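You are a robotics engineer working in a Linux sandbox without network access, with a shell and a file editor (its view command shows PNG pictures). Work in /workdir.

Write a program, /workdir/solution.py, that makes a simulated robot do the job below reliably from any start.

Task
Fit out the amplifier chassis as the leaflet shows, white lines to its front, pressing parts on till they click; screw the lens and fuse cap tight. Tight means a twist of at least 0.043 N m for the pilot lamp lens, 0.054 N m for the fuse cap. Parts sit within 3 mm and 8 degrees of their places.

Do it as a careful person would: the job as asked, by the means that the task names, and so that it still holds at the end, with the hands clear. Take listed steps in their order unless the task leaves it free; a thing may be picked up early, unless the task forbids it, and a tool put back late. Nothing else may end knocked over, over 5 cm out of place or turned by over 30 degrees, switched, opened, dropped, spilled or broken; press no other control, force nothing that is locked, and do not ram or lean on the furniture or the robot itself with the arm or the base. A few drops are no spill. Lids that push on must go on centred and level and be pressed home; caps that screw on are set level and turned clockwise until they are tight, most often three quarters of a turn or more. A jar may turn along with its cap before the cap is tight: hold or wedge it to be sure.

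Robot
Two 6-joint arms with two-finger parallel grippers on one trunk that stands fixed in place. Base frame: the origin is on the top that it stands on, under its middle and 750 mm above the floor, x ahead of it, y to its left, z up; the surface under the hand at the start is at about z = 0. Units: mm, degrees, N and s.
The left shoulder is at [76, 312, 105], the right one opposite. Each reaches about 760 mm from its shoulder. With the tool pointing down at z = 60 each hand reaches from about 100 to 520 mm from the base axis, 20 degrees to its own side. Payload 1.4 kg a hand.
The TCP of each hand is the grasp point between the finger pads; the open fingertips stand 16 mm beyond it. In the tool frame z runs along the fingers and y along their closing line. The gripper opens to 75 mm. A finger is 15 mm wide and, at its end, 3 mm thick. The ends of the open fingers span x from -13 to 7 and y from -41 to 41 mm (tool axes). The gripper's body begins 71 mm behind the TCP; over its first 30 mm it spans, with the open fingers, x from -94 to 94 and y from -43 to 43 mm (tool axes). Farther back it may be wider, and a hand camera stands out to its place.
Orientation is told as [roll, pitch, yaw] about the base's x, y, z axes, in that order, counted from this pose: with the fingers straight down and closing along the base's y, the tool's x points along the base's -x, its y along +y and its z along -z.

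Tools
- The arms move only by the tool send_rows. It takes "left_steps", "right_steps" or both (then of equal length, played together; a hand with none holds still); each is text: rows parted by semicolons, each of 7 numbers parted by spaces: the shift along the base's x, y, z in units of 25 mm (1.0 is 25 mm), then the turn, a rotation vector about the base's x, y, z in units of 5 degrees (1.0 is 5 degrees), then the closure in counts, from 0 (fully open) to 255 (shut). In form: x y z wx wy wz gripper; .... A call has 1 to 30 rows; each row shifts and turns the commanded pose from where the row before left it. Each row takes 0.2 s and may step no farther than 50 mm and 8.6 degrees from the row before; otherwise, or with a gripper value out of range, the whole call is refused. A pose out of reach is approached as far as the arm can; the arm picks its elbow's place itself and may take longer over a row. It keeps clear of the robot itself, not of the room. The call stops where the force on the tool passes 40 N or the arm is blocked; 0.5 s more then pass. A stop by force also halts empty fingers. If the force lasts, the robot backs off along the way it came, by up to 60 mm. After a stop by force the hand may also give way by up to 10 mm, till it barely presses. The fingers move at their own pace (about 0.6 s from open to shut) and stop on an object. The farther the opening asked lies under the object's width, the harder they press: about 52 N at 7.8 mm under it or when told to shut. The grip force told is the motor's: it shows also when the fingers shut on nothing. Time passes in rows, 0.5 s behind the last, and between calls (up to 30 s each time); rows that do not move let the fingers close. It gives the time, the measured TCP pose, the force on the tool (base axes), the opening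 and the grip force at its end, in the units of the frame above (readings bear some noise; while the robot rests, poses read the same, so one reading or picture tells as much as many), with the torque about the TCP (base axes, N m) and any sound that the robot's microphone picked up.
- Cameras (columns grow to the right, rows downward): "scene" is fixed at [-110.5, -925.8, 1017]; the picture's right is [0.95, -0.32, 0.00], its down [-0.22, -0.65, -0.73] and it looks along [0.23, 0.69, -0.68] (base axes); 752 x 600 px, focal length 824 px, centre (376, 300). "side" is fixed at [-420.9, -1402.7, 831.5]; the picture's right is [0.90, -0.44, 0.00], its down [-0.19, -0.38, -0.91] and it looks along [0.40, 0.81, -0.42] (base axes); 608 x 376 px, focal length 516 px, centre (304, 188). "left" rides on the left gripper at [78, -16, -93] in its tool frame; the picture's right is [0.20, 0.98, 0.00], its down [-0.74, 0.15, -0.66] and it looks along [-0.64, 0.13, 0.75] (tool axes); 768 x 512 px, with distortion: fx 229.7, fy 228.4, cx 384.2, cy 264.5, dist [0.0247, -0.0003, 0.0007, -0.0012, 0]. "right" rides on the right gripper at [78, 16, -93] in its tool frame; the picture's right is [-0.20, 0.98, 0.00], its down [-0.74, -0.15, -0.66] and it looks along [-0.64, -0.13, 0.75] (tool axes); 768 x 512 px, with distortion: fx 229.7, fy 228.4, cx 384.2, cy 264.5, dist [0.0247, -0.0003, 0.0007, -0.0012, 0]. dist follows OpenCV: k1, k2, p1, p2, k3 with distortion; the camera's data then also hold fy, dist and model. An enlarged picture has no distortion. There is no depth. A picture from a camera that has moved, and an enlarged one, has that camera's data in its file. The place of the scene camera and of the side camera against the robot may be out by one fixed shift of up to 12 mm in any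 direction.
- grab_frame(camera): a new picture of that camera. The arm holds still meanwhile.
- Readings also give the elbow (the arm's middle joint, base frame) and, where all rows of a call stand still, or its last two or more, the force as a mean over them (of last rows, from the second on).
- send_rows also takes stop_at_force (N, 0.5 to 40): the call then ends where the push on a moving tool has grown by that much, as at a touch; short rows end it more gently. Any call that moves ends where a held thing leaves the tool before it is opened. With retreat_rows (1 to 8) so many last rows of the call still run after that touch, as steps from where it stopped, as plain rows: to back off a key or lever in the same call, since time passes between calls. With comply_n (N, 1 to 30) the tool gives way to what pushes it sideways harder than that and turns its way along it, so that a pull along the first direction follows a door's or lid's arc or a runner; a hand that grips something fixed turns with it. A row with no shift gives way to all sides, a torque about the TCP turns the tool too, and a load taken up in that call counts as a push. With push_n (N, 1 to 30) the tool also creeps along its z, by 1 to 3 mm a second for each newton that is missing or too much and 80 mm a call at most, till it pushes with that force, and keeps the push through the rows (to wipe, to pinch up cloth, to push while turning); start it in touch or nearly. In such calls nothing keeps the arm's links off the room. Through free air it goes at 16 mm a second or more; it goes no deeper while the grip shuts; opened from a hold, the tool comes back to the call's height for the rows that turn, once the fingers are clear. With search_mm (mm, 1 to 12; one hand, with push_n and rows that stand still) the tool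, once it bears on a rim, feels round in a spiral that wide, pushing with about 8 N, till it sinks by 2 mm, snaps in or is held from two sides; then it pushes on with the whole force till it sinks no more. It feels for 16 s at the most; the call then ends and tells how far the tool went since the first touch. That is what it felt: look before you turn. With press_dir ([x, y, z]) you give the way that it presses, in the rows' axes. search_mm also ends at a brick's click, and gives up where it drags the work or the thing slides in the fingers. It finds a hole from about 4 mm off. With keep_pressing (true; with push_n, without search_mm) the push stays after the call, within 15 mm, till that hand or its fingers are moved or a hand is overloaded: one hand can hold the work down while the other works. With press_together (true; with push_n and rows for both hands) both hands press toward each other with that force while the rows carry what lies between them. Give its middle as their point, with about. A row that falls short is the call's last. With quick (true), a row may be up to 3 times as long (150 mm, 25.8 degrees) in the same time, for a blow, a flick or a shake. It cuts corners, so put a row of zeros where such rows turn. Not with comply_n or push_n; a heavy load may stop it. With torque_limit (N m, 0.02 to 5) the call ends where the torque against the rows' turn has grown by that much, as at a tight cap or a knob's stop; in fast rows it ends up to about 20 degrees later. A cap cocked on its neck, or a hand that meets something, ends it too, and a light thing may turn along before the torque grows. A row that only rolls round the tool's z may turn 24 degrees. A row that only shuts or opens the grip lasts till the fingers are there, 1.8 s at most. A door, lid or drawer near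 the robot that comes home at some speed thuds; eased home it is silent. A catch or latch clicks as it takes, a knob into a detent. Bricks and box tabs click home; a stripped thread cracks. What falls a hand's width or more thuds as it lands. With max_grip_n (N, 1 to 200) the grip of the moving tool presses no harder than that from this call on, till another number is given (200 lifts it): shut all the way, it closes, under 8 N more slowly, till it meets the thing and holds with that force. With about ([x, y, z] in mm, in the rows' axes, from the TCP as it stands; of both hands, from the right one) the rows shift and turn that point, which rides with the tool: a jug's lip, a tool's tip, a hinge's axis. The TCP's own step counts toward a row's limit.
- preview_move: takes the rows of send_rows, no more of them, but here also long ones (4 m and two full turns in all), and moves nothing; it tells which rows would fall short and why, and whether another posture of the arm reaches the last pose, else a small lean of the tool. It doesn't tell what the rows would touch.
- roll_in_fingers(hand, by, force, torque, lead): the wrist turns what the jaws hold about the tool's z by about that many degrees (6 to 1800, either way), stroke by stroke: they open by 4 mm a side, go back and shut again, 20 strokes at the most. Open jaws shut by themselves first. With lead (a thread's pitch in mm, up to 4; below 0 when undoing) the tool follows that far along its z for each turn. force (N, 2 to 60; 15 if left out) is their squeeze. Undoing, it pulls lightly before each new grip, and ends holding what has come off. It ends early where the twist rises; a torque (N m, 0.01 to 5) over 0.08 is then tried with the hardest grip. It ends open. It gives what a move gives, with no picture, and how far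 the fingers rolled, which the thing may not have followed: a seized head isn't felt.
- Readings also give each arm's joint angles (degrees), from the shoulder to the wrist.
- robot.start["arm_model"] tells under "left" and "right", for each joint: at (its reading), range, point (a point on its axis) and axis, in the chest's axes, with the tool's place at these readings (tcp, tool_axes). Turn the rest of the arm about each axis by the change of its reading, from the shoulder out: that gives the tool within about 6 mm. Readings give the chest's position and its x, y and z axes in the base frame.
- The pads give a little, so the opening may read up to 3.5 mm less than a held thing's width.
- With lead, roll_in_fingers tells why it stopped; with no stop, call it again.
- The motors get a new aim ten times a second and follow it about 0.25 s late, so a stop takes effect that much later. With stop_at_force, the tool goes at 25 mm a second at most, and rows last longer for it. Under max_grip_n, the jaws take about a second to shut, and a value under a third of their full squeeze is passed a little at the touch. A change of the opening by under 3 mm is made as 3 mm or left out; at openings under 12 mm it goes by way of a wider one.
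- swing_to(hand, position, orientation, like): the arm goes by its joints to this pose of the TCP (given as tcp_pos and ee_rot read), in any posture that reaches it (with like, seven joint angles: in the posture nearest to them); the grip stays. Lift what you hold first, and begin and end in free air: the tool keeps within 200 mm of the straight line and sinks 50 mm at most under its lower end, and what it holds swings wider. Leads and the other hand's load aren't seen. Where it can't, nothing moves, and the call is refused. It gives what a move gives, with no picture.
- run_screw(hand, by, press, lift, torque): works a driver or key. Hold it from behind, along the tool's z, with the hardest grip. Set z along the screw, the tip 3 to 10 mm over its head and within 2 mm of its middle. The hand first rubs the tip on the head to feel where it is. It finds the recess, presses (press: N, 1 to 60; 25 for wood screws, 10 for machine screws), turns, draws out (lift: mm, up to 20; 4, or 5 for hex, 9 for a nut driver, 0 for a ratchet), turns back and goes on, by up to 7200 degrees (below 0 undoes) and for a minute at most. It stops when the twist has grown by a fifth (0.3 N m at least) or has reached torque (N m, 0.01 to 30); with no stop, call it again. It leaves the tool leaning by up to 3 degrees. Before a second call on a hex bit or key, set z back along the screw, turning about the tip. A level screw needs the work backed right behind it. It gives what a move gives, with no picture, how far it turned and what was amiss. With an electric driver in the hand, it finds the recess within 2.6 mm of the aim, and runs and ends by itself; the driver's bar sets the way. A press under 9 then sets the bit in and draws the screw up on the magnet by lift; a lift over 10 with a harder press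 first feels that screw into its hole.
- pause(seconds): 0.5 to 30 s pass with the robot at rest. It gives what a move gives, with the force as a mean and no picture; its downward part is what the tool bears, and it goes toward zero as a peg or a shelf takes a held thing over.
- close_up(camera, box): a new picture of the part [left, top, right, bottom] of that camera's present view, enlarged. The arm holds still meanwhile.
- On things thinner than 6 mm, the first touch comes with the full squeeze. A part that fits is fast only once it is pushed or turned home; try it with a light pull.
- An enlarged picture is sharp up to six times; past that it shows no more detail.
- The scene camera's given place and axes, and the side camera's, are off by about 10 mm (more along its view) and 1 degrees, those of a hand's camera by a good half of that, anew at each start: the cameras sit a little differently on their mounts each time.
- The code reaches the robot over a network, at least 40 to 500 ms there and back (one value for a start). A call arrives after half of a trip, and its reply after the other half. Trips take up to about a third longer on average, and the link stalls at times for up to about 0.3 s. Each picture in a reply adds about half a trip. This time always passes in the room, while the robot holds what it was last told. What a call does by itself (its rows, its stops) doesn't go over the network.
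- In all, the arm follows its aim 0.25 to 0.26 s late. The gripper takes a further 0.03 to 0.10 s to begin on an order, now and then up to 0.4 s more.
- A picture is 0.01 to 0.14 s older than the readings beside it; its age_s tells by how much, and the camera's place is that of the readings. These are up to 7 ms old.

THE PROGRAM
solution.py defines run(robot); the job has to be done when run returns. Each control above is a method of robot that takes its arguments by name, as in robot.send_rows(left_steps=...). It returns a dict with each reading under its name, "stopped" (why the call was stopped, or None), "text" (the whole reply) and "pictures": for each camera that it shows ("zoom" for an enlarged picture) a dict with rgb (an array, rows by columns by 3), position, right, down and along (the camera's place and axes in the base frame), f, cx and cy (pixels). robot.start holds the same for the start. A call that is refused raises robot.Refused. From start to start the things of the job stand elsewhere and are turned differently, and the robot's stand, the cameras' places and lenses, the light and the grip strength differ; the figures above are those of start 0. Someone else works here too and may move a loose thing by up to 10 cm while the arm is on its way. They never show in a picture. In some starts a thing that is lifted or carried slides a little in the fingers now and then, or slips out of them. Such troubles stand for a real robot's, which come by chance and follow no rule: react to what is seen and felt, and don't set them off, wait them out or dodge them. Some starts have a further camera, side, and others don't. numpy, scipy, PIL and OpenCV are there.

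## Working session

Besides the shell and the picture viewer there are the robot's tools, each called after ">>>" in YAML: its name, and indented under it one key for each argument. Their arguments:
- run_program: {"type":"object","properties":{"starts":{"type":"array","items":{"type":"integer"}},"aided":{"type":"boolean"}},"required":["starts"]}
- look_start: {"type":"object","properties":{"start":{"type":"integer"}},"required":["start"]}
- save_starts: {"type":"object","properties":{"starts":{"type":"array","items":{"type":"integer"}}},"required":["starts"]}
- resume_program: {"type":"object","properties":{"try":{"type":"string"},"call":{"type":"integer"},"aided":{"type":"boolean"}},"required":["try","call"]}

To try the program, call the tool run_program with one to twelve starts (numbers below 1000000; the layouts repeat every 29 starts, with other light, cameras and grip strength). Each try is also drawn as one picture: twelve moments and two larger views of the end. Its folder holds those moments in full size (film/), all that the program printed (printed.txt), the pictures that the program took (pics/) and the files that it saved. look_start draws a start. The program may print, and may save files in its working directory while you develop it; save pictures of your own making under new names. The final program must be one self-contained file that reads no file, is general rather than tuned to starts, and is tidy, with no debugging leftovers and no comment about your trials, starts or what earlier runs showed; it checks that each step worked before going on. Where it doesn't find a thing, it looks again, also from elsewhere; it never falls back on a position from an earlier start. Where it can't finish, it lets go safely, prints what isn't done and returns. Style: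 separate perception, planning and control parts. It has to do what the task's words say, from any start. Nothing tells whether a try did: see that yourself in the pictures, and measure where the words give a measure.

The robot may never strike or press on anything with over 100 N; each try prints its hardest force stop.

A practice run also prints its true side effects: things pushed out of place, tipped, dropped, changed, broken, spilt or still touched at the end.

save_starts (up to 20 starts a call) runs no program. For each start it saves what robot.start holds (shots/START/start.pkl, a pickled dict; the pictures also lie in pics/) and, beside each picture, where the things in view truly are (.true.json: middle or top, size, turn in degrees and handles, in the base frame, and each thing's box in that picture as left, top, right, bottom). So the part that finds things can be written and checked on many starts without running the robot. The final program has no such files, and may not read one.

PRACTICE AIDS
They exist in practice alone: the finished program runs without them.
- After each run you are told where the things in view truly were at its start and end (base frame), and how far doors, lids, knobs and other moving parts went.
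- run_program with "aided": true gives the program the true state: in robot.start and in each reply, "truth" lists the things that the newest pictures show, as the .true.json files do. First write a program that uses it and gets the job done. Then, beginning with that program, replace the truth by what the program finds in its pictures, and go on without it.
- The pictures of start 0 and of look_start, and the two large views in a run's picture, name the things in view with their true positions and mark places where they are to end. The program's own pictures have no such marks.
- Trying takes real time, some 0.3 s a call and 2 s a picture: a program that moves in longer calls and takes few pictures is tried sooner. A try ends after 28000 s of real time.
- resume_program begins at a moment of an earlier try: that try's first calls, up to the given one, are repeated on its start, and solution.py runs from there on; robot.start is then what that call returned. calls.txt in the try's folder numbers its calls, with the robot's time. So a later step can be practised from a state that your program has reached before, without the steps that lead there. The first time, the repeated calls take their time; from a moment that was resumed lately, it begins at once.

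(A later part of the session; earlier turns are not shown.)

```bash
cd /workdir && awk '$1>=100 && $1<=215' runs/033_start284/log.txt | grep -v "glide\|settle" | cut -c1-200 | head -70; echo ...; awk '$1>=995 && $1<=1040' runs/033_start284/log.txt | cut -c1-200
```

```text
 100   139  TAKE left park c20.0 [-94.9 400.8 23.4] t93 lean57 h54 gap28 tool36>57 to [-95. 370. 9.] t0
 103   142   again #19 cam0.3 True moved 1.1 like 0.72 power tub [-94.5 401.4 24.3] t92.8 l1? | err [0.5 1.4 0.3] t93
 107   147   grip moved [-1.1 0.1 -0.4] foot[-93.2 439.6 26.2] t92.8 F[-0.6 -1.6 0.5] Mz-0.01 gap27.0 g55 aim[0.3 0.6 0.7]
 108   150   taken foot[-130.2 437.1 45. ] t92.3 F[0.2 0.8 -0.9] Mz0.02 gap27.0 g55 aim[-1. 2.4 6.2]
 111   156   inhand #20 cam0.4  by [-1.3 0.9 -0.4] like 0.94 power tub [-97. 372.2 64.4] t0.9 l51? | err [1. 0.2 0.4] t1 dl-51
 114   160   touch_down None
 116   163   release foot[-93. 370.7 9.8] t1.0 F[-1.4 1.5 -0.3] Mz0.00 gap27.0 g55 aim[-1. -1. -0.8] moved [-0.5 -0.8 -0.5]
 117   164  TAKE left SEAT c4.9 [-93.7 371. 48.2] t1 lean0 h58 gap28 tool1>0 to [51. 140. 61.] t0
 120   170   again #21 cam0.3 True moved 2.5 like 0.78 power tub [-94.1 368.7 47.2] t0.0 l97? | err [-0.1 -0.3 -0.8] t0 dl-5
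 123   172   again #22 cam0.1 True moved 0.8 like 1.05 power tub [-93.9 368.4 48. ] t0.0 l102 | err [ 0.1 -0.6 0. ] t0 dl-0
 123   172   replan
 123   172  TAKE left SEAT c3.5 [-93.9 368.4 48. ] t0 lean0 h58 gap28 tool0>0 to [51. 140. 61.] t0
 127   182   again #23 cam0.3 True moved 0.9 like 0.90 power tub [-93.4 368.6 47.3] t0.0 l102 | err [ 0.6 -0.4 -0.7] t0 dl-0
 131   186   grip moved [-0.3 0.2 0.1] foot[-93.4 368.6 8.9] t0.0 F[-0.5 -0.5 1. ] Mz0.02 gap27.6 g54 aim[-0.4 -0.6 -0.7]
 132   188   taken foot[-92.3 369. 30. ] t0.3 F[0.4 0.3 -0.6] Mz-0.03 gap27.6 g55 aim[-0.7 -0.2 4. ]
 135   192   inhand #24 cam0.6  by [0. 0.1 -0. ] like 0.67 power tub [ 51.4 142.2 122.6] t0.8 l180 | err [0.4 0.2 0.6] t1 dl-0
 139   202     rub 1.5 foot[51.3 141.3 64.8] t0.8 F[2.5 -0.7 0.6] Mz0.00 gap27.3 g55 aim[-0.4 0.3 0.7]
 139   202   slip_past True
 140   203    > heard: snap
 140   203   press 12 foot[51.7 140.4 60. ] t0.1 F[1.6 0.7 10.3] Mz-0.06 gap27.3 g55 aim[-0.1 2.3 -11.7] CLICK
 142   205   release foot[51.1 140.3 61.1] t0.1 F[-0.3 1.3 -0.6] Mz0.01 gap27.3 g55 aim[-0.1 -0.4 -0.1] moved [0.9 -0.5 -0.1]
 145   207   inplace #25 cam0.2 True like 0.58 power tub [ 51. 140. 99.3] t0.0 l180 | err [0. 0. 0.3] t0 dl-0
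 145   207 SEAT second power socket power tube cpu 47 mem 337 real 457
 145   207  TAKE left ROLL c39.7 [165.7 441.5 16.4] t93 lean122 h-22 gap0 tool44>44 to [172.7 412. 18.3] t93
 146   232    get_clear left [-0.8 -0.2 15.6]
 147   238    travel off 2.0/0.9 30s [13.6 9.2 133.3 -0.6 -30.2 107. ] [13.8 9.4 133. -0.1 -30.6 107.5]
 149   238   again #26 cam0.6 True moved 2.2 like 0.34 power tub [163.9 440.2 16.1] t92.8 l36? | err [-1.1 -0.8 1.1] t93
 149   238   replan
 149   238  TAKE left ROLL c36.4 [163.9 440.2 16.1] t93 lean125 h-25 gap0 tool44>44 to [168.5 411.3 18. ] t93
 150   266    travel off 3.4/0.5 28s [13.3 9.3 131.8 3.1 -31.6 100.8] [12.6 9.2 131.8 3.3 -32. 99.8]
 152   266   again #27 cam0.3 True moved 1.8 like 0.38 power tub [165.6 440.6 15.8] t92.8 l39? | err [ 0.6 -0.4 0.8] t93
 152   266   replan
 152   266  TAKE left ROLL c39.3 [165.6 440.6 15.8] t93 lean118 h-16 gap0 tool42>42 to [171.9 412.7 17.7] t93
 153   298    get_clear left [-0.2 -1.7 22.4]
 154   299    travel off 5.5/0.9 34s [16.6 8.5 132.8 -1.3 -24.7 107.2] [17. 9.4 132.9 -1.7 -24.3 108.1]
 156   299   again #28 cam0.6 False moved 0.0 like 0.26 power tub [165.6 440.6 15.8] t92.8 l39? | err [ 0.6 -0.4 0.8] t93
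 156   299  SEARCH power tube [165.6 440.6 15.8]
 157   302    get_clear left [-2. 1.9 21.7]
 164   317  searched True ['power tub [166.4 441.6 16. ] t92.8 l39? | err [1.4 0.6 1. ] t93']
 164   317   replan
 164   317  TAKE left ROLL c39.9 [166.4 441.6 16. ] t93 lean118 h-24 gap0 tool42>42 to [174.2 410.5 17.9] t93
 165   348    get_clear left [-0.3 0. 0.3]
 166   351    get_clear left [0. 0. 0.]
 166   351 PRINT power tube: the left arm finds no clear path
 167   354    get_clear left [0.1 -0.7 -0.6]
 168   356    get_clear right [-0.4 0.3 -0.5]
 168   356  TAKE left ROLL c32.9 [166.4 441.6 16. ] t93 lean72 h92 gap0 tool36>36 to [177.4 397.7 17.9] t93
 169   382    travel off 5.0/0.7 27s [55.9 44.5 58.4 64.9 34.1 54.2] [55.6 45. 58.4 64.9 33.9 54.4]
 171   382   again #31 cam0.6 True moved 1.3 like 0.47 power tub [166.4 440.4 16. ] t92.8 l24? | err [ 1.4 -0.6 1. ] t93
 178   395    get_clear left [-26.5 9.8 32.2]
 180   395   again #32 cam0.4 True moved 3.4 like 0.46 power tub [166.7 437.9 16.4] t92.8 l26? | err [0.7 0.9 1.4] t93
 180   395  TAKE left ROLL c42.3 [166.7 437.9 16.4] t93 lean117 h-23 gap0 tool41>41 to [173.1 408.5 18.3] t93
 181   428    travel off 4.7/0.4 33s [16.1 6.7 130.9 4.6 -23.3 102.6] [15.8 7.2 131.5 3.8 -23.7 102. ]
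 183   428   again #33 cam0.5 True moved 1.2 like 0.41 power tub [165.9 437.9 15.5] t92.8 l26? | err [-0.1 0.9 0.5] t93
 189   441    get_clear left [-25.6 -33. 49.4]
 191   441   again #34 cam0.4 True moved 2.2 like 0.43 power tub [164.5 443.8 16.1] t92.8 l25? | err [ 0.5 -0.2 1.1] t93
 191   441  TAKE left park c64.1 [164.5 443.8 16.1] t93 lean87 h73 gap28 tool24>11 to [-31.8 350.8 26.6] t93
 195   454   again #35 cam0.4 False moved 0.0 like 0.00 power tub [164.5 443.8 16.1] t92.8 l25? | err [ 0.5 -0.2 1.1] t93
 195   454  SEARCH power tube [164.5 443.8 16.1]
 201   463  searched True ['power tub [165.6 445. 16.1] t92.8 l38? | err [1.6 1. 1.1] t93']
 201   463   replan
 201   463  TAKE left park c63.3 [165.6 445. 16.1] t93 lean87 h71 gap28 tool24>6 to [-99.2 403.2 26.6] t93
 204   472   again #38 cam0.8 False moved 0.0 like 0.00 power tub [165.6 445. 16.1] t92.8 l38? | err [1.6 1. 1.1] t93
 208   477   grip moved [-1.2 -1.9 -0.3] foot[173.8 407.6 18. ] t92.8 F[-2. -0.8 1. ] Mz0.08 gap27.3 g55 aim[2.2 1.4 -0.3]
 209   480   taken foot[131.3 381. 36.6] t93.6 F[0.1 1.7 -0.4] Mz0.04 gap27.3 g55 aim[1. 1.6 7.9]
 210   483    get_clear left [-13.7 1.7 30.4]
 213   489   inhand #39 cam0.6  by [0.7 3.9 0.9] like 1.12 power tub [-80.2 373.9 43. ] t92.6 l-153? | err [-0.2 -0.1 0. ] t93
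...
 995  1724   press 12 foot[-59. 67.2 62. ] t0.6 F[-1. 0.7 10.3] Mz-0.03 gap18.0 g55 aim[-1.5 -6.2 -9.1] 
 996  1726   press 20 foot[-58.7 67.5 61.7] t0.7 F[-1.1 1. 20.2] Mz0.03 gap18.0 g55 aim[-3.2 -11.3 -19.9] 
 997  1727    > heard: snap
 997  1727   press 28 foot[-59.1 67.7 58.9] t0.7 F[-2. 0. 25.3] Mz0.03 gap18.0 g55 aim[-4.3 -16. -25.4] CLICK
 999  1730   release foot[-58.3 69.3 62. ] t0.1 F[-0.5 -0.5 -0.7] Mz-0.01 gap18.0 g55 aim[-0.7 -0.4 -1. ] moved [-0.3 -0.5 -0.3]
1002  1731   inplace #122 cam0.6 True like 0.79 black kno [-59. 69. 70.] t0.0 l180 | err [ 0. 0. -1.] t0 dl-0
1002  1731 SEAT shaft 4 black knob cpu 330 mem 337 real 3398
1002  1731  TAKE right SEAT c12.9 [17.5 -391.1 18.9] t0 lean12 h22 gap18 tool12>12 to [-59. 21. 61.] t0
1006  1743   again #123 cam0.2 True moved 1.9 like 0.84 black kno [ 17.3 -389.8 17.5] t0.0 l-139
1010  1747   grip moved [0. -0.7 2.4] foot[17.3 -389.8 8.5] t0.0 F[0.1 0.5 0.4] Mz-0.01 gap18.0 g55 aim[0.7 0.9 -2.6]
1011  1749   taken foot[14.9 -390.6 31. ] t0.3 F[1.6 0.2 0.6] Mz0.01 gap18.0 g55 aim[1.2 0.3 2.5]
1012  1756    travel off 12.6/3.4 7s [75.2 54.8 26.1 77.3 -1.4 1.5] [75.5 56.3 23.7 81.6 -1.7 1.5]
1013  1756    model moved [0.4 0. -4.2]
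1014  1756   inhand #124 cam0.3 SLID by [0.2 -3.6 -5.5] like 0.79 black kno [-51.8 28.7 81.4] t2.8 l-177
1014  1756 PRINT black knob: a pose is out of the right arm's reach
1015  1757    get_clear left [-0.2 0.2 0.3]
1016  1759    get_clear right [-4. -11.8 16.3]
1018  1759   inhand #125 cam0.9 SLID by [6.1 12.9 -3.7] like 0.85 black kno [-48.7 29.3 94. ] t2.3 l-36?
1019  1765    travel off 12.5/3.0 6s [67.7 -14.8 130.4 49.8 0.3 17.7] [69.1 -14.6 131.1 46.1 1.7 18.7]
1021  1765   inhand #126 unplaced cam0.0  by [-0.3 0.5 -0.4] like 0.87 black kno [ -99. -257.3 34.9] t3.0 l-51?
1022  1768     glide 1 foot[-95.8 -244.9 10.5] t0.2 F[-0.6 -0.4 -0.5] Mz0.01 gap18.0 g55 aim[0.6 -0.2 -1.6]
1023  1768     glide 1 foot[-95.6 -245.7 6. ] t0.2 F[0.2 -1.3 0.4] Mz0.00 gap18.0 g55 aim[0.6 0.5 -1. ]
1024  1769     glide 1 foot[-95.7 -245.8 1.7] t0.2 F[0.4 -0.3 -0.1] Mz-0.02 gap18.0 g56 aim[0.6 0.7 -0.7]
1025  1770     glide 1 foot[-95.8 -246.1 -0.5] t0.2 F[0. -0.1 -0.2] Mz0.01 gap18.0 g55 aim[0.8 1. -2.5]
1026  1771     glide 1 foot[-95.5 -246.4 -3. ] t0.2 F[0.2 -0.4 4. ] Mz-0.06 gap18.0 g55 aim[0.5 1.2 -4. ]
1027  1772     glide 1 foot[-95.8 -246.2 -3.3] t0.2 F[-0.8 -0.7 8.5] Mz0.00 gap18.0 g55 aim[0.7 1.1 -7.8]
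1028  1773     glide 1 foot[-95.8 -246.1 -2.9] t0.2 F[0.2 0. -0.1] Mz0.01 gap18.0 g56 aim[0.8 1. -0.7]
1028  1773   touch_down None
1030  1776   release foot[-95.8 -246.1 -2.9] t0.2 F[0.2 0. -0.1] Mz0.01 gap18.0 g56 aim[0.8 1. -0.7] moved [0.1 -0. -0.1]
1031  1776  TAKE left park c41.7 [-95.8 -246.1 6.2] t0 lean0 h29 gap18 tool0>0 to [-95. -245. 9.] t0
1034  1792    travel off 5.7/0.8 9s [-71.3 36.4 73.9 66. 1.1 -57.6] [-71.7 36.8 74.4 65.8 0.9 -57.6]
1036  1792   again #127 cam0.5 True moved 9.1 like 0.76 black kno [ -97. -254.5 9.6] t0.0 l157
1036  1792   replan
1036  1792  TAKE right park c23.6 [-97. -254.5 9.6] t0 lean0 h27 gap18 tool0>0 to [-65. -275. 9.] t0
```

```bash
cd /workdir && awk '$1>=540 && $1<=580' runs/033_start295/log.txt | cut -c1-200; echo ...; awk '$1>=790 && $1<=830' runs/033_start295/log.txt | cut -c1-200; echo ...;  awk '$1>=535 && $1<=580' runs/033_start308/log.txt | cut -c1-200
```

```text
 540   804    > heard: snap
 540   804   press 28 foot[-4.4 113. 55.5] t0.9 F[1.6 1.4 21.3] Mz-0.01 gap24.2 g50 aim[-32.8 -3.5 -27.1] CLICK
 542   807   release foot[-2.2 113.6 59.3] t0.2 F[-1.7 -0.4 -2.6] Mz0.04 gap24.2 g50 aim[-0.7 -0.8 0.2] moved [-0.8 -0.1 1.9]
 545   809   inplace #76 cam0.4 True like 0.79 shield [ -3. 113. 91.] t0.0 | err [0. 0. 0.] t0
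 545   809 SEAT preamp tube 3 shield cpu 107 mem 331 real 1630
 545   809  TAKE right park c46.8 [-106.5 -395. 22.1] t90 lean90 h13 gap26 tool15>0 to [55.7 -382.7 22.1] t90
 549   818   again #77 cam0.2 True moved 0.6 like 1.43 shield [-106.4 -395.3 21.6] t90.0 | err [ 0.6 -0.3 0.6] t90
 552   822     settle 1.2/0.3 > 1.2/0.3 in 0
 553   822   grip moved [0.1 -0.9 -0.3] foot[-79.3 -379.2 21.6] t90.0 F[0.9 -0.2 0.6] Mz-0.03 gap24.2 g50 aim[1. 0.8 0.8]
 554   824   taken foot[-74.8 -379.6 43.5] t89.4 F[0.1 0.1 -0.4] Mz0.04 gap24.2 g50 aim[0.3 0.4 3.4]
 555   826    > stopped in row 4 (right hand): the held thing left the tool; the commanded pose is now the measured one
 556   827 PRINT shield: the shield has left the fingers
 557   828    get_clear left [0.1 0. 0.1]
 557   828  SEARCH shield [-36.2 -405.8 83.2]
 560   831  searched True ['shield [ -76. -396.2 21.9] t90.0 | err [ 1. -0.2 0.9] t90']
 560   831  TAKE right park c43.3 [-76. -396.2 21.9] t90 lean105 h10 gap26 tool15>15 to [-65.7 -382.7 22.1] t90
 563   838   again #79 cam0.2 True moved 0.5 like 1.17 shield [ -76.3 -396.1 21.5] t90.0 | err [ 0.7 -0.1 0.5] t90
 567   842   grip moved [0.1 0.2 -0.2] foot[-50.7 -377.7 21.5] t90.0 F[0.2 0.2 0.5] Mz0.02 gap25.0 g50 aim[0.3 -0. 1.2]
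 568   844   taken foot[-47.5 -377.5 43.1] t89.7 F[0.7 1. -1.1] Mz-0.03 gap25.0 g50 aim[1.6 -0.1 3.8]
 571   848   inhand #80 cam0.5  by [-0.9 -0.7 0.2] like 1.52 shield [ -50.8 -411.4 37.7] t88.5 | err [ 0.2 -0.4 0.7] t91
 572   850     glide 1 foot[-64.9 -382.1 23. ] t89.6 F[1. 0.2 0.6] Mz-0.04 gap25.0 g50 aim[-0.7 -0.6 -1. ]
 573   851     glide 1 foot[-64.9 -381.4 22.4] t89.6 F[-0.5 0.6 4. ] Mz-0.01 gap25.0 g51 aim[-0.7 -1.4 -4.4]
 574   852     glide 1 foot[-64.8 -382.5 22.6] t89.5 F[-1.5 0. -0.8] Mz-0.05 gap25.0 g51 aim[-0.9 -0.3 -0.5]
 574   852   touch_down None
 576   854   release foot[-64.8 -382.5 22.6] t89.5 F[-1.5 0. -0.8] Mz-0.05 gap25.0 g51 aim[-0.9 -0.3 -0.5] moved [-0.1 -0.1 -0.3]
 577   855  TAKE right park c22.5 [-49.1 -409.7 22.9] t89 lean57 h45 gap26 tool32>57 to [10. -245. 9.] t0
 580   862   again #81 cam0.2 True moved 2.3 like 1.55 shield [ -50.2 -408.5 21.4] t90.0 | err [-0.2 -0.5 0.4] t90
...
 791  1243   inplace #94 cam0.1 True like 0.77 fuse cap [ -59. -160. 83.] t0.0 | err [0. 0. 0.] t0
 791  1243 SEAT shaft 1 red knob cpu 129 mem 331 real 2517
 791  1243  TAKE left SEAT c7.2 [-36.7 -288.9 19.2] t0 lean0 h23 gap18 tool0>0 to [-59. 165. 61.] t0
 794  1250   again #95 cam0.3 True moved 1.2 like 0.92 red knob [ -37.4 -289.8 18.7] t0.0 l143 | err [-0.4 -0.8 0.7] t0 dl-2
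 799  1255     settle 1.8/0.1 > 2.5/0.1 in 2
 799  1255     close_in True 4 [-0.1 0.2 2.5] tcp[-38.2 -290.3 29.8] F[-1.3 2.1 -0.9] Mz0.01 gap35.9 g0 aim[-0.4 -0.4 2.5]
 800  1256   grip moved [-0.2 -0.8 1.5] foot[-37.4 -289.8 9.7] t0.0 F[-0.2 0.1 0.1] Mz0.01 gap17.9 g50 aim[-0. 0.4 1. ]
 801  1257   taken foot[-37.6 -289.6 30.4] t0.5 F[-0.1 -0.1 -1.4] Mz0.00 gap17.9 g50 aim[0.2 -0.3 4.3]
 802  1260    > stopped in row 5 (left hand): the held thing left the tool; the commanded pose is now the measured one
 803  1261 PRINT red knob: the red knob has left the fingers
 803  1261  SEARCH red knob [-44.2 -278.3 110.9]
 807  1270  searched True ['red knob [ -36.5 -290.5 18.8] t0.0 l140 | err [-0.5 -0.5 0.8] t0 dl1']
 808  1273    get_clear right [-0. -0. 0.]
 808  1273  TAKE left SEAT c7.3 [-36.5 -290.5 18.8] t0 lean0 h23 gap18 tool0>0 to [-59. 165. 61.] t0
 812  1283   again #97 unplaced cam0.0 True moved 1.2 like 0.94 red knob [ -37.6 -291.1 18.8] t0.0 l140 | err [-1.6 -1.1 0.8] t0 dl1
 816  1287   grip moved [-0.3 0.1 -0.3] foot[-37.6 -291.1 9.8] t0.0 F[0.4 -1.4 0.9] Mz-0.01 gap17.9 g50 aim[-0.1 -0.1 1.3]
 817  1288   taken foot[-38.1 -289.9 27.1] t0.5 F[0.2 0.1 0.5] Mz-0.02 gap17.9 g50 aim[0.4 -1. 7.7]
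 821  1298   inhand #98 cam0.5  by [0.7 0.5 -0.2] like 0.82 red knob [-58.3 165.5 92.4] t0.7 l179 | err [-0.3 0.5 0.4] t1 dl-1
 824  1302     glide 1 foot[-58.7 164.8 67.3] t0.4 F[0.5 0.7 0.7] Mz-0.01 gap17.9 g50 aim[-0.1 0.2 -2.3]
 825  1303     glide 1 foot[-59. 163.8 68.3] t1.3 F[0. 1.9 0.1] Mz-0.02 gap17.9 g50 aim[-1.5 -5.1 0.2]
 826  1304     glide 1 foot[-58.8 166.3 67. ] t0.8 F[0.1 -2.1 -1. ] Mz-0.01 gap17.9 g50 aim[1.4 5. 1.5]
 827  1305     glide 2 foot[-59. 164.8 63.6] t0.2 F[1. 1.1 -0.7] Mz0.03 gap17.9 g50 aim[-0.1 0.4 -0.1]
 827  1305   is_caught True
 827  1305   slip_past True
 828  1307   press 12 foot[-58.5 166. 61.9] t0.6 F[-1.4 0.2 11.2] Mz-0.03 gap17.9 g50 aim[3. 6.3 -9.8] 
 829  1308   press 20 foot[-58.5 166.6 61.2] t0.7 F[-2.3 -1.5 18.7] Mz0.00 gap17.9 g50 aim[5.1 10.1 -18.3] 
 830  1310    > heard: snap
 830  1310   press 28 foot[-58.9 166.3 58.9] t0.4 F[-1.6 -1. 24.5] Mz0.03 gap17.9 g50 aim[7.2 14.7 -24.3] CLICK
...
 535   949   again #86 unplaced cam0.0 True moved 1.9 like 0.77 shield [ -32.5 -263.4 41.3] t0.0 | err [ 0.5 -1.4 0.3] t180
 535   949   replan
 535   949  TAKE left SEAT c7.7 [-32.5 -263.4 41.3] t0 lean12 h37 gap26 tool12>12 to [-3. 61. 59.5] t0
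 538   954   again #87 cam0.5 True moved 2.1 like 0.94 shield [ -32.7 -261.9 39.9] t180.0 | err [ 0.3 0.1 -1.1] t180
 538   954   replan
 538   954  TAKE left park c49.4 [-32.7 -261.9 39.9] t180 lean120 h7 gap26 tool60>30 to [-52.7 309.3 22.1] t90
 541   961   again #88 unplaced cam0.0 True moved 2.0 like 0.46 shield [ -34. -263.3 40.7] t0.0 | err [-1. -1.3 -0.3] t180
 541   961   replan
 541   961  TAKE left SEAT c7.8 [-34. -263.3 40.7] t0 lean12 h51 gap26 tool12>12 to [-3. 61. 59.5] t0
 544   966   again #89 cam0.4 True moved 1.6 like 0.88 shield [ -33. -262.3 39.9] t180.0 | err [ 0. -0.3 -1.1] t180
 544   966   replan
 544   966  TAKE left park c49.0 [-33. -262.3 39.9] t180 lean120 h14 gap26 tool60>30 to [-52.7 354.3 22.1] t90
 547   975   again #90 unplaced cam0.0 True moved 1.7 like 0.79 shield [ -32.3 -263.9 39.7] t180.0 | err [ 0.7 -1.9 -1.3] t180
 551   981   grip moved [0.6 -1.6 2.2] foot[-32.3 -263.9 71.2] t180.0 F[-1.1 0.5 -0.4] Mz0.01 gap24.4 g53 aim[0.2 1.5 -1.4]
 552   984   taken foot[-28.9 -265.5 92.3] t179.7 F[0.3 -0.7 -0.9] Mz0.02 gap24.4 g53 aim[0.8 0.9 4.3]
 554   994    > stopped in row 7 (left hand): the held thing left the tool; the commanded pose is now the measured one
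 555   995 PRINT shield: the shield has left the fingers
 555   995  SEARCH shield [-77.3 370.6 44.2]
 558   997  searched True ['shield [-37.8 353.5 21.7] t90.0 | err [0.2 0.5 0.7] t90']
 559  1000    get_clear right [-0.2 -0.6 0.7]
 559  1000  TAKE left park c23.7 [-37.8 353.5 21.7] t90 lean57 h45 gap26 tool33>57 to [-65. 370. 9.] t0
 562  1006   again #92 cam0.4 True moved 0.2 like 1.48 shield [-37.9 353.5 21.9] t90.0 | err [0.1 0.5 0.9] t90
 566  1012   grip moved [0.5 -0.1 -0.4] foot[-12.5 334.8 21.9] t90.0 F[0. 0.3 -0.4] Mz0.01 gap25.2 g53 aim[-0.7 0.4 1. ]
 567  1015   taken foot[-11.2 339. 43.8] t90.1 F[0.5 0. 0.5] Mz-0.04 gap25.2 g53 aim[-1.2 0.9 3.6]
 570  1021   inhand #93 unplaced cam0.0  by [-1.6 2.4 -3.3] like 0.95 shield [-66.1 370.1 53.6] t0.1 | err [0.9 0.1 0.6] t0
 571  1023     glide 1 foot[-65. 371.6 9.9] t0.3 F[-0.2 -0.6 -0.2] Mz0.01 gap25.2 g53 aim[0.1 -1.3 -0.8]
 572  1024     glide 1 foot[-65.4 371.9 9.4] t0.4 F[-1.7 -1. 3.8] Mz-0.01 gap25.2 g52 aim[0.5 -1.5 -4.3]
 573  1025     glide 1 foot[-64.9 371.1 9.8] t0.3 F[0.2 0. -1.2] Mz-0.01 gap25.2 g53 aim[0.1 -0.9 -0.7]
 573  1025   touch_down None
 575  1028   release foot[-64.9 371.1 9.8] t0.3 F[0.2 0. -1.2] Mz-0.01 gap25.2 g53 aim[0.1 -0.9 -0.7] moved [-0.5 0.3 -0.2]
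 576  1030  TAKE left SEAT c5.8 [-65. 371. 41.3] t0 lean12 h51 gap26 tool12>12 to [-3. 61. 59.5] t0
 579  1034   again #94 cam0.5 True moved 1.5 like 1.00 shield [-66.2 370.6 40.4] t0.0 | err [ 0.8 0.6 -0.6] t0
```

```bash
cd /workdir && awk '$1>=1030 && $1<=1109' runs/033_start284/log.txt | grep -v glide | cut -c1-200; echo ...;  awk '$1>=480 && $1<=535' runs/033_start308/log.txt | grep -v glide | cut -c1-200
```

```text
1030  1776   release foot[-95.8 -246.1 -2.9] t0.2 F[0.2 0. -0.1] Mz0.01 gap18.0 g56 aim[0.8 1. -0.7] moved [0.1 -0. -0.1]
1031  1776  TAKE left park c41.7 [-95.8 -246.1 6.2] t0 lean0 h29 gap18 tool0>0 to [-95. -245. 9.] t0
1034  1792    travel off 5.7/0.8 9s [-71.3 36.4 73.9 66. 1.1 -57.6] [-71.7 36.8 74.4 65.8 0.9 -57.6]
1036  1792   again #127 cam0.5 True moved 9.1 like 0.76 black kno [ -97. -254.5 9.6] t0.0 l157
1036  1792   replan
1036  1792  TAKE right park c23.6 [-97. -254.5 9.6] t0 lean0 h27 gap18 tool0>0 to [-65. -275. 9.] t0
1041  1805   again #128 cam0.6 True moved 8.9 like 0.85 black kno [-102.1 -252.9 16.8] t0.0 l157
1041  1805   replan
1041  1805  TAKE left SEAT c10.9 [-102.1 -252.9 16.8] t0 lean12 h22 gap18 tool12>12 to [-59. 21. 61.] t0
1045  1817   again #129 cam0.0 True moved 1.5 like 0.87 black kno [-102.6 -253.7 17.9] t0.0 l158
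1048  1820     settle 1.3/0.3 > 1.3/0.3 in 0
1049  1821   grip moved [-0.3 1.1 1.2] foot[-102.6 -253.7 8.8] t0.0 F[-0.8 -0.6 0.7] Mz0.01 gap18.0 g55 aim[1. -0. -1.2]
1050  1823   taken foot[-101.6 -251.4 28.4] t0.2 F[-0.6 0.6 0.5] Mz0.01 gap18.0 g55 aim[-1.1 -1.7 5.5]
1051  1828    travel off 5.1/1.1 5s [-43. -20.2 123.7 72.6 -11.7 -87.7] [-42.8 -19.3 124.3 72.2 -11.7 -88. ]
1053  1828   inhand #130 cam0.5  by [1.7 1.3 1. ] like 0.83 black kno [-57.9 21.6 93.7] t0.8 l-180
1058  1838     rub 1.5 foot[-59.4 21.8 71.6] t0.5 F[1.2 -0.6 2.8] Mz-0.01 gap17.7 g55 aim[-4.1 4. -6.2]
1059  1845     rub 1.5 foot[-62.7 25.4 72.1] t1.4 F[-0.9 1.8 3.9] Mz0.01 gap17.7 g55 aim[-1.1 0.7 -6.6]
1060  1851     rub 0.7 foot[-60.4 23.5 72. ] t0.5 F[-0.1 0.1 6.4] Mz0.02 gap17.7 g55 aim[-3.1 2.4 -6.5]
1061  1858     rub 2.5 foot[-63.9 24.4 72.3] t1.4 F[-0.6 0.4 3.3] Mz0.03 gap17.7 g55 aim[0.1 1.7 -6.9]
1062  1865     rub 1.0 foot[-58.9 21.6 71.2] t0.4 F[1.2 -0.4 3.4] Mz-0.04 gap17.7 g56 aim[-4.7 4.1 -5.8]
1065  1869   is_caught False
1065  1869   slip_past False
1069  1871   inhand #131 cam0.2  by [-0.1 0.5 0.1] like 0.81 black kno [-59.1 20.6 88.1] t0.0 l180
1074  1882     rub 1.5 foot[-59.2 22.3 66.9] t0.5 F[1. 0.2 0.6] Mz-0.01 gap17.7 g55 aim[-4.3 3.6 -1.4]
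1074  1882   slip_past True
1075  1883   press 12 foot[-59.5 22.8 61.6] t1.0 F[0.6 -1.1 7.4] Mz0.01 gap17.7 g55 aim[-9.6 9.1 -8.2] 
1076  1884   press 20 foot[-60.1 22.9 60.5] t0.3 F[0.9 -1.2 18.3] Mz0.00 gap17.7 g54 aim[-16.3 16.4 -20.5] 
1077  1885    > heard: snap
1077  1885   press 28 foot[-62.4 24.2 56.3] t1.3 F[0.9 -1.4 23.2] Mz0.04 gap17.7 g55 aim[-21.9 23.1 -24.9] CLICK
1079  1888   release foot[-57.8 21.9 60.8] t0.2 F[-0.4 -0.1 -1. ] Mz0.12 gap17.7 g56 aim[-1.2 -0.9 0.2] moved [-0.3 -0.2 -0. ]
1082  1890   inplace #132 cam0.3 True like 0.79 black kno [-59. 21. 70.] t0.0 l180
1082  1890 SEAT shaft 5 red knob cpu 343 mem 337 real 3713
1082  1890  TAKE left SEAT c9.6 [46.6 -230.1 19.7] t0 lean12 h23 gap18 tool12>12 to [-59. -27. 61.] t0
1086  1900   again #133 cam0.2 True moved 0.7 like 0.76 red knob [ 46.5 -230. 19. ] t0.0 l-167 | err [0.5 0. 1. ] t0 dl-0
1091  1904     settle 3.5/0.1 > 3.0/0.2 in 2
1091  1904     close_in True 4 [-0.2 0.6 -3. ] tcp[45. -231.5 35.4] F[-0.5 1.1 -0.3] Mz-0.04 gap34.7 g0 aim[0.4 1. -2.9]
1092  1906   grip moved [0.2 -0. 1. ] foot[46.5 -230. 10. ] t0.0 F[-0.3 1.4 0. ] Mz-0.02 gap17.4 g55 aim[0.2 1. -3.9]
1093  1907   taken foot[45.8 -231.3 35.8] t0.1 F[0.2 -0.9 -0.6] Mz0.00 gap17.4 g54 aim[1. 0.8 -0.8]
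1096  1913   inhand #134 cam0.2  by [0.3 -0.1 0.3] like 0.33 red knob [-59.2 -27.1 90.1] t0.4 l-179 | err [ 0.8 -1.1 0.1] t0 dl-0
1099  1916   slip_past True
1100  1918   press 12 foot[-61.1 -27.5 61.2] t0.6 F[1. -0.4 8.6] Mz0.00 gap17.4 g55 aim[-16.2 11.7 -16. ] 
1101  1920   press 20 foot[-62.5 -27.9 59.4] t0.8 F[-0.3 -1. 19.9] Mz0.02 gap17.4 g55 aim[-27.5 20.8 -31.5] 
1102  1921    > heard: snap
1102  1921   press 28 foot[-63.4 -25.9 55.3] t1.3 F[0.6 0.1 24. ] Mz0.05 gap17.4 g55 aim[-39.9 28.3 -39.9] CLICK
1104  1924   release foot[-57.3 -27.6 61.7] t0.7 F[0.3 0.3 2.2] Mz0.05 gap17.4 g54 aim[-1.5 0.4 -0.7] moved [-0.5 0. -0.5]
1107  1926   inplace #135 cam0.1 True like 0.52 red knob [-59. -27. 70.] t0.0 l179 | err [ 0. 0. -1.] t0 dl-1
1109  1934 PRINT LEFT [] cpu 348 mem 337 real 3793
...
 480   819   release foot[-33.9 -260.2 10.4] t0.4 F[-0.9 -0.8 0.4] Mz0.00 gap24.1 g53 aim[-0.8 0.1 -0.6] moved [-0.4 0.9 -0.5]
 481   821  TAKE left SEAT c6.6 [-34.1 -260.1 41.9] t0 lean12 h37 gap26 tool12>12 to [-3. 61. 59.5] t0
 485   833   again #70 cam0.3 True moved 3.1 like 0.75 shield [ -33.7 -262.6 40.1] t180.0 | err [-0.7 -0.6 -0.9] t180
 485   833   replan
 485   833  TAKE left park c46.6 [-33.7 -262.6 40.1] t180 lean120 h7 gap26 tool60>30 to [-52.7 309.3 22.1] t90
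 488   840   again #71 unplaced cam0.0 True moved 7.8 like 0.47 shield [ -29.7 -269.2 41.4] t0.0 | err [ 3.3 -7.2 0.4] t180
 488   840   replan
 488   840  TAKE left SEAT c7.6 [-29.7 -269.2 41.4] t0 lean12 h37 gap26 tool12>12 to [-3. 61. 59.5] t0
 491   845   again #72 cam0.3 True moved 7.3 like 0.83 shield [ -32.2 -262.4 40.1] t180.0 | err [ 0.8 -0.4 -0.9] t180
 491   845   replan
 491   845  TAKE left park c47.7 [-32.2 -262.4 40.1] t180 lean120 h7 gap26 tool60>30 to [-52.7 354.3 22.1] t90
 494   853   again #73 unplaced cam0.0 True moved 1.5 like 0.45 shield [ -33.4 -263.1 40.9] t0.0 | err [-0.4 -1.1 -0.1] t180
 494   853   replan
 494   853  TAKE left SEAT c7.4 [-33.4 -263.1 40.9] t0 lean12 h37 gap26 tool12>12 to [-3. 61. 59.5] t0
 497   858   again #74 cam0.2 True moved 1.7 like 0.90 shield [ -32.5 -262.1 39.8] t180.0 | err [ 0.5 -0.1 -1.2] t180
 497   858   replan
 497   858  TAKE left park c48.8 [-32.5 -262.1 39.8] t180 lean120 h7 gap26 tool60>30 to [-52.7 309.3 22.1] t90
 500   865   again #75 unplaced cam0.0 True moved 2.2 like 0.48 shield [ -33. -264. 40.8] t0.0 | err [ 0. -2. -0.2] t180
 500   865   replan
 500   865  TAKE left SEAT c7.7 [-33. -264. 40.8] t0 lean12 h44 gap26 tool12>12 to [-3. 61. 59.5] t0
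 503   871   again #76 cam0.8 True moved 1.9 like 0.88 shield [ -33. -262.1 40.2] t180.0 | err [ 0. -0.1 -0.8] t180
 503   871   replan
 503   871  TAKE left park c48.4 [-33. -262.1 40.2] t180 lean120 h14 gap26 tool60>30 to [-52.7 309.3 22.1] t90
 506   880   again #77 unplaced cam0.0 True moved 1.2 like 0.70 shield [ -33.6 -262.6 41.1] t0.0 | err [-0.6 -0.6 0.1] t180
 506   880   replan
 506   880  TAKE left SEAT c7.1 [-33.6 -262.6 41.1] t0 lean12 h44 gap26 tool12>12 to [-3. 61. 59.5] t0
 509   885   again #78 cam0.4 True moved 1.1 like 0.84 shield [ -33.2 -262.2 40.2] t180.0 | err [-0.2 -0.2 -0.8] t180
 509   885   replan
 509   885  TAKE left park c49.0 [-33.2 -262.2 40.2] t180 lean120 h7 gap26 tool60>30 to [-52.7 309.3 22.1] t90
 512   894   again #79 unplaced cam0.0 True moved 1.4 like 0.78 shield [ -32.9 -263.2 41.2] t0.0 | err [ 0.1 -1.2 0.2] t180
 512   894   replan
 512   894  TAKE left SEAT c7.1 [-32.9 -263.2 41.2] t0 lean12 h44 gap26 tool12>12 to [-3. 61. 59.5] t0
 515   900   again #80 cam0.8 True moved 1.2 like 0.75 shield [ -33.3 -262.4 40.4] t180.0 | err [-0.3 -0.4 -0.6] t180
 515   900   replan
 515   900  TAKE left park c50.4 [-33.3 -262.4 40.4] t180 lean120 h7 gap26 tool60>30 to [-52.7 399.3 22.1] t90
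 518   906   again #81 unplaced cam0.0 False moved 0.0 like 0.24 shield [ -33.3 -262.4 40.4] t180.0 | err [-0.3 -0.4 -0.6] t180
 518   906  SEARCH shield [-33.3 -262.4 40.4]
 522   918  searched True ['shield [ -33.2 -262.2 41. ] t0.0 | err [-0.2 -0.2 0. ] t180']
 522   918   replan
 522   918  TAKE left SEAT c8.1 [-33.2 -262.2 41. ] t0 lean12 h44 gap26 tool12>12 to [-3. 61. 59.5] t0
 526   930   again #83 cam0.4 True moved 0.8 like 0.80 shield [ -33.2 -262.3 40.3] t180.0 | err [-0.2 -0.3 -0.7] t180
 526   930   replan
 526   930  TAKE left park c50.7 [-33.2 -262.3 40.3] t180 lean120 h7 gap26 tool60>30 to [-52.7 354.3 22.1] t90
 529   936   again #84 unplaced cam0.0 True moved 2.4 like 0.47 shield [ -33.2 -264.7 40.8] t0.0 | err [-0.2 -2.7 -0.2] t180
 529   936   replan
 529   936  TAKE left SEAT c7.5 [-33.2 -264.7 40.8] t0 lean12 h37 gap26 tool12>12 to [-3. 61. 59.5] t0
 532   941   again #85 cam0.8 True moved 2.7 like 0.90 shield [ -33.1 -262. 40.3] t180.0 | err [-0.1 -0. -0.7] t180
 532   941   replan
 532   941  TAKE left park c50.0 [-33.1 -262. 40.3] t180 lean120 h7 gap26 tool60>30 to [-52.7 309.3 22.1] t90
 535   949   again #86 unplaced cam0.0 True moved 1.9 like 0.77 shield [ -32.5 -263.4 41.3] t0.0 | err [ 0.5 -1.4 0.3] t180
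 535   949   replan
 535   949  TAKE left SEAT c7.7 [-32.5 -263.4 41.3] t0 lean12 h37 gap26 tool12>12 to [-3. 61. 59.5] t0
```

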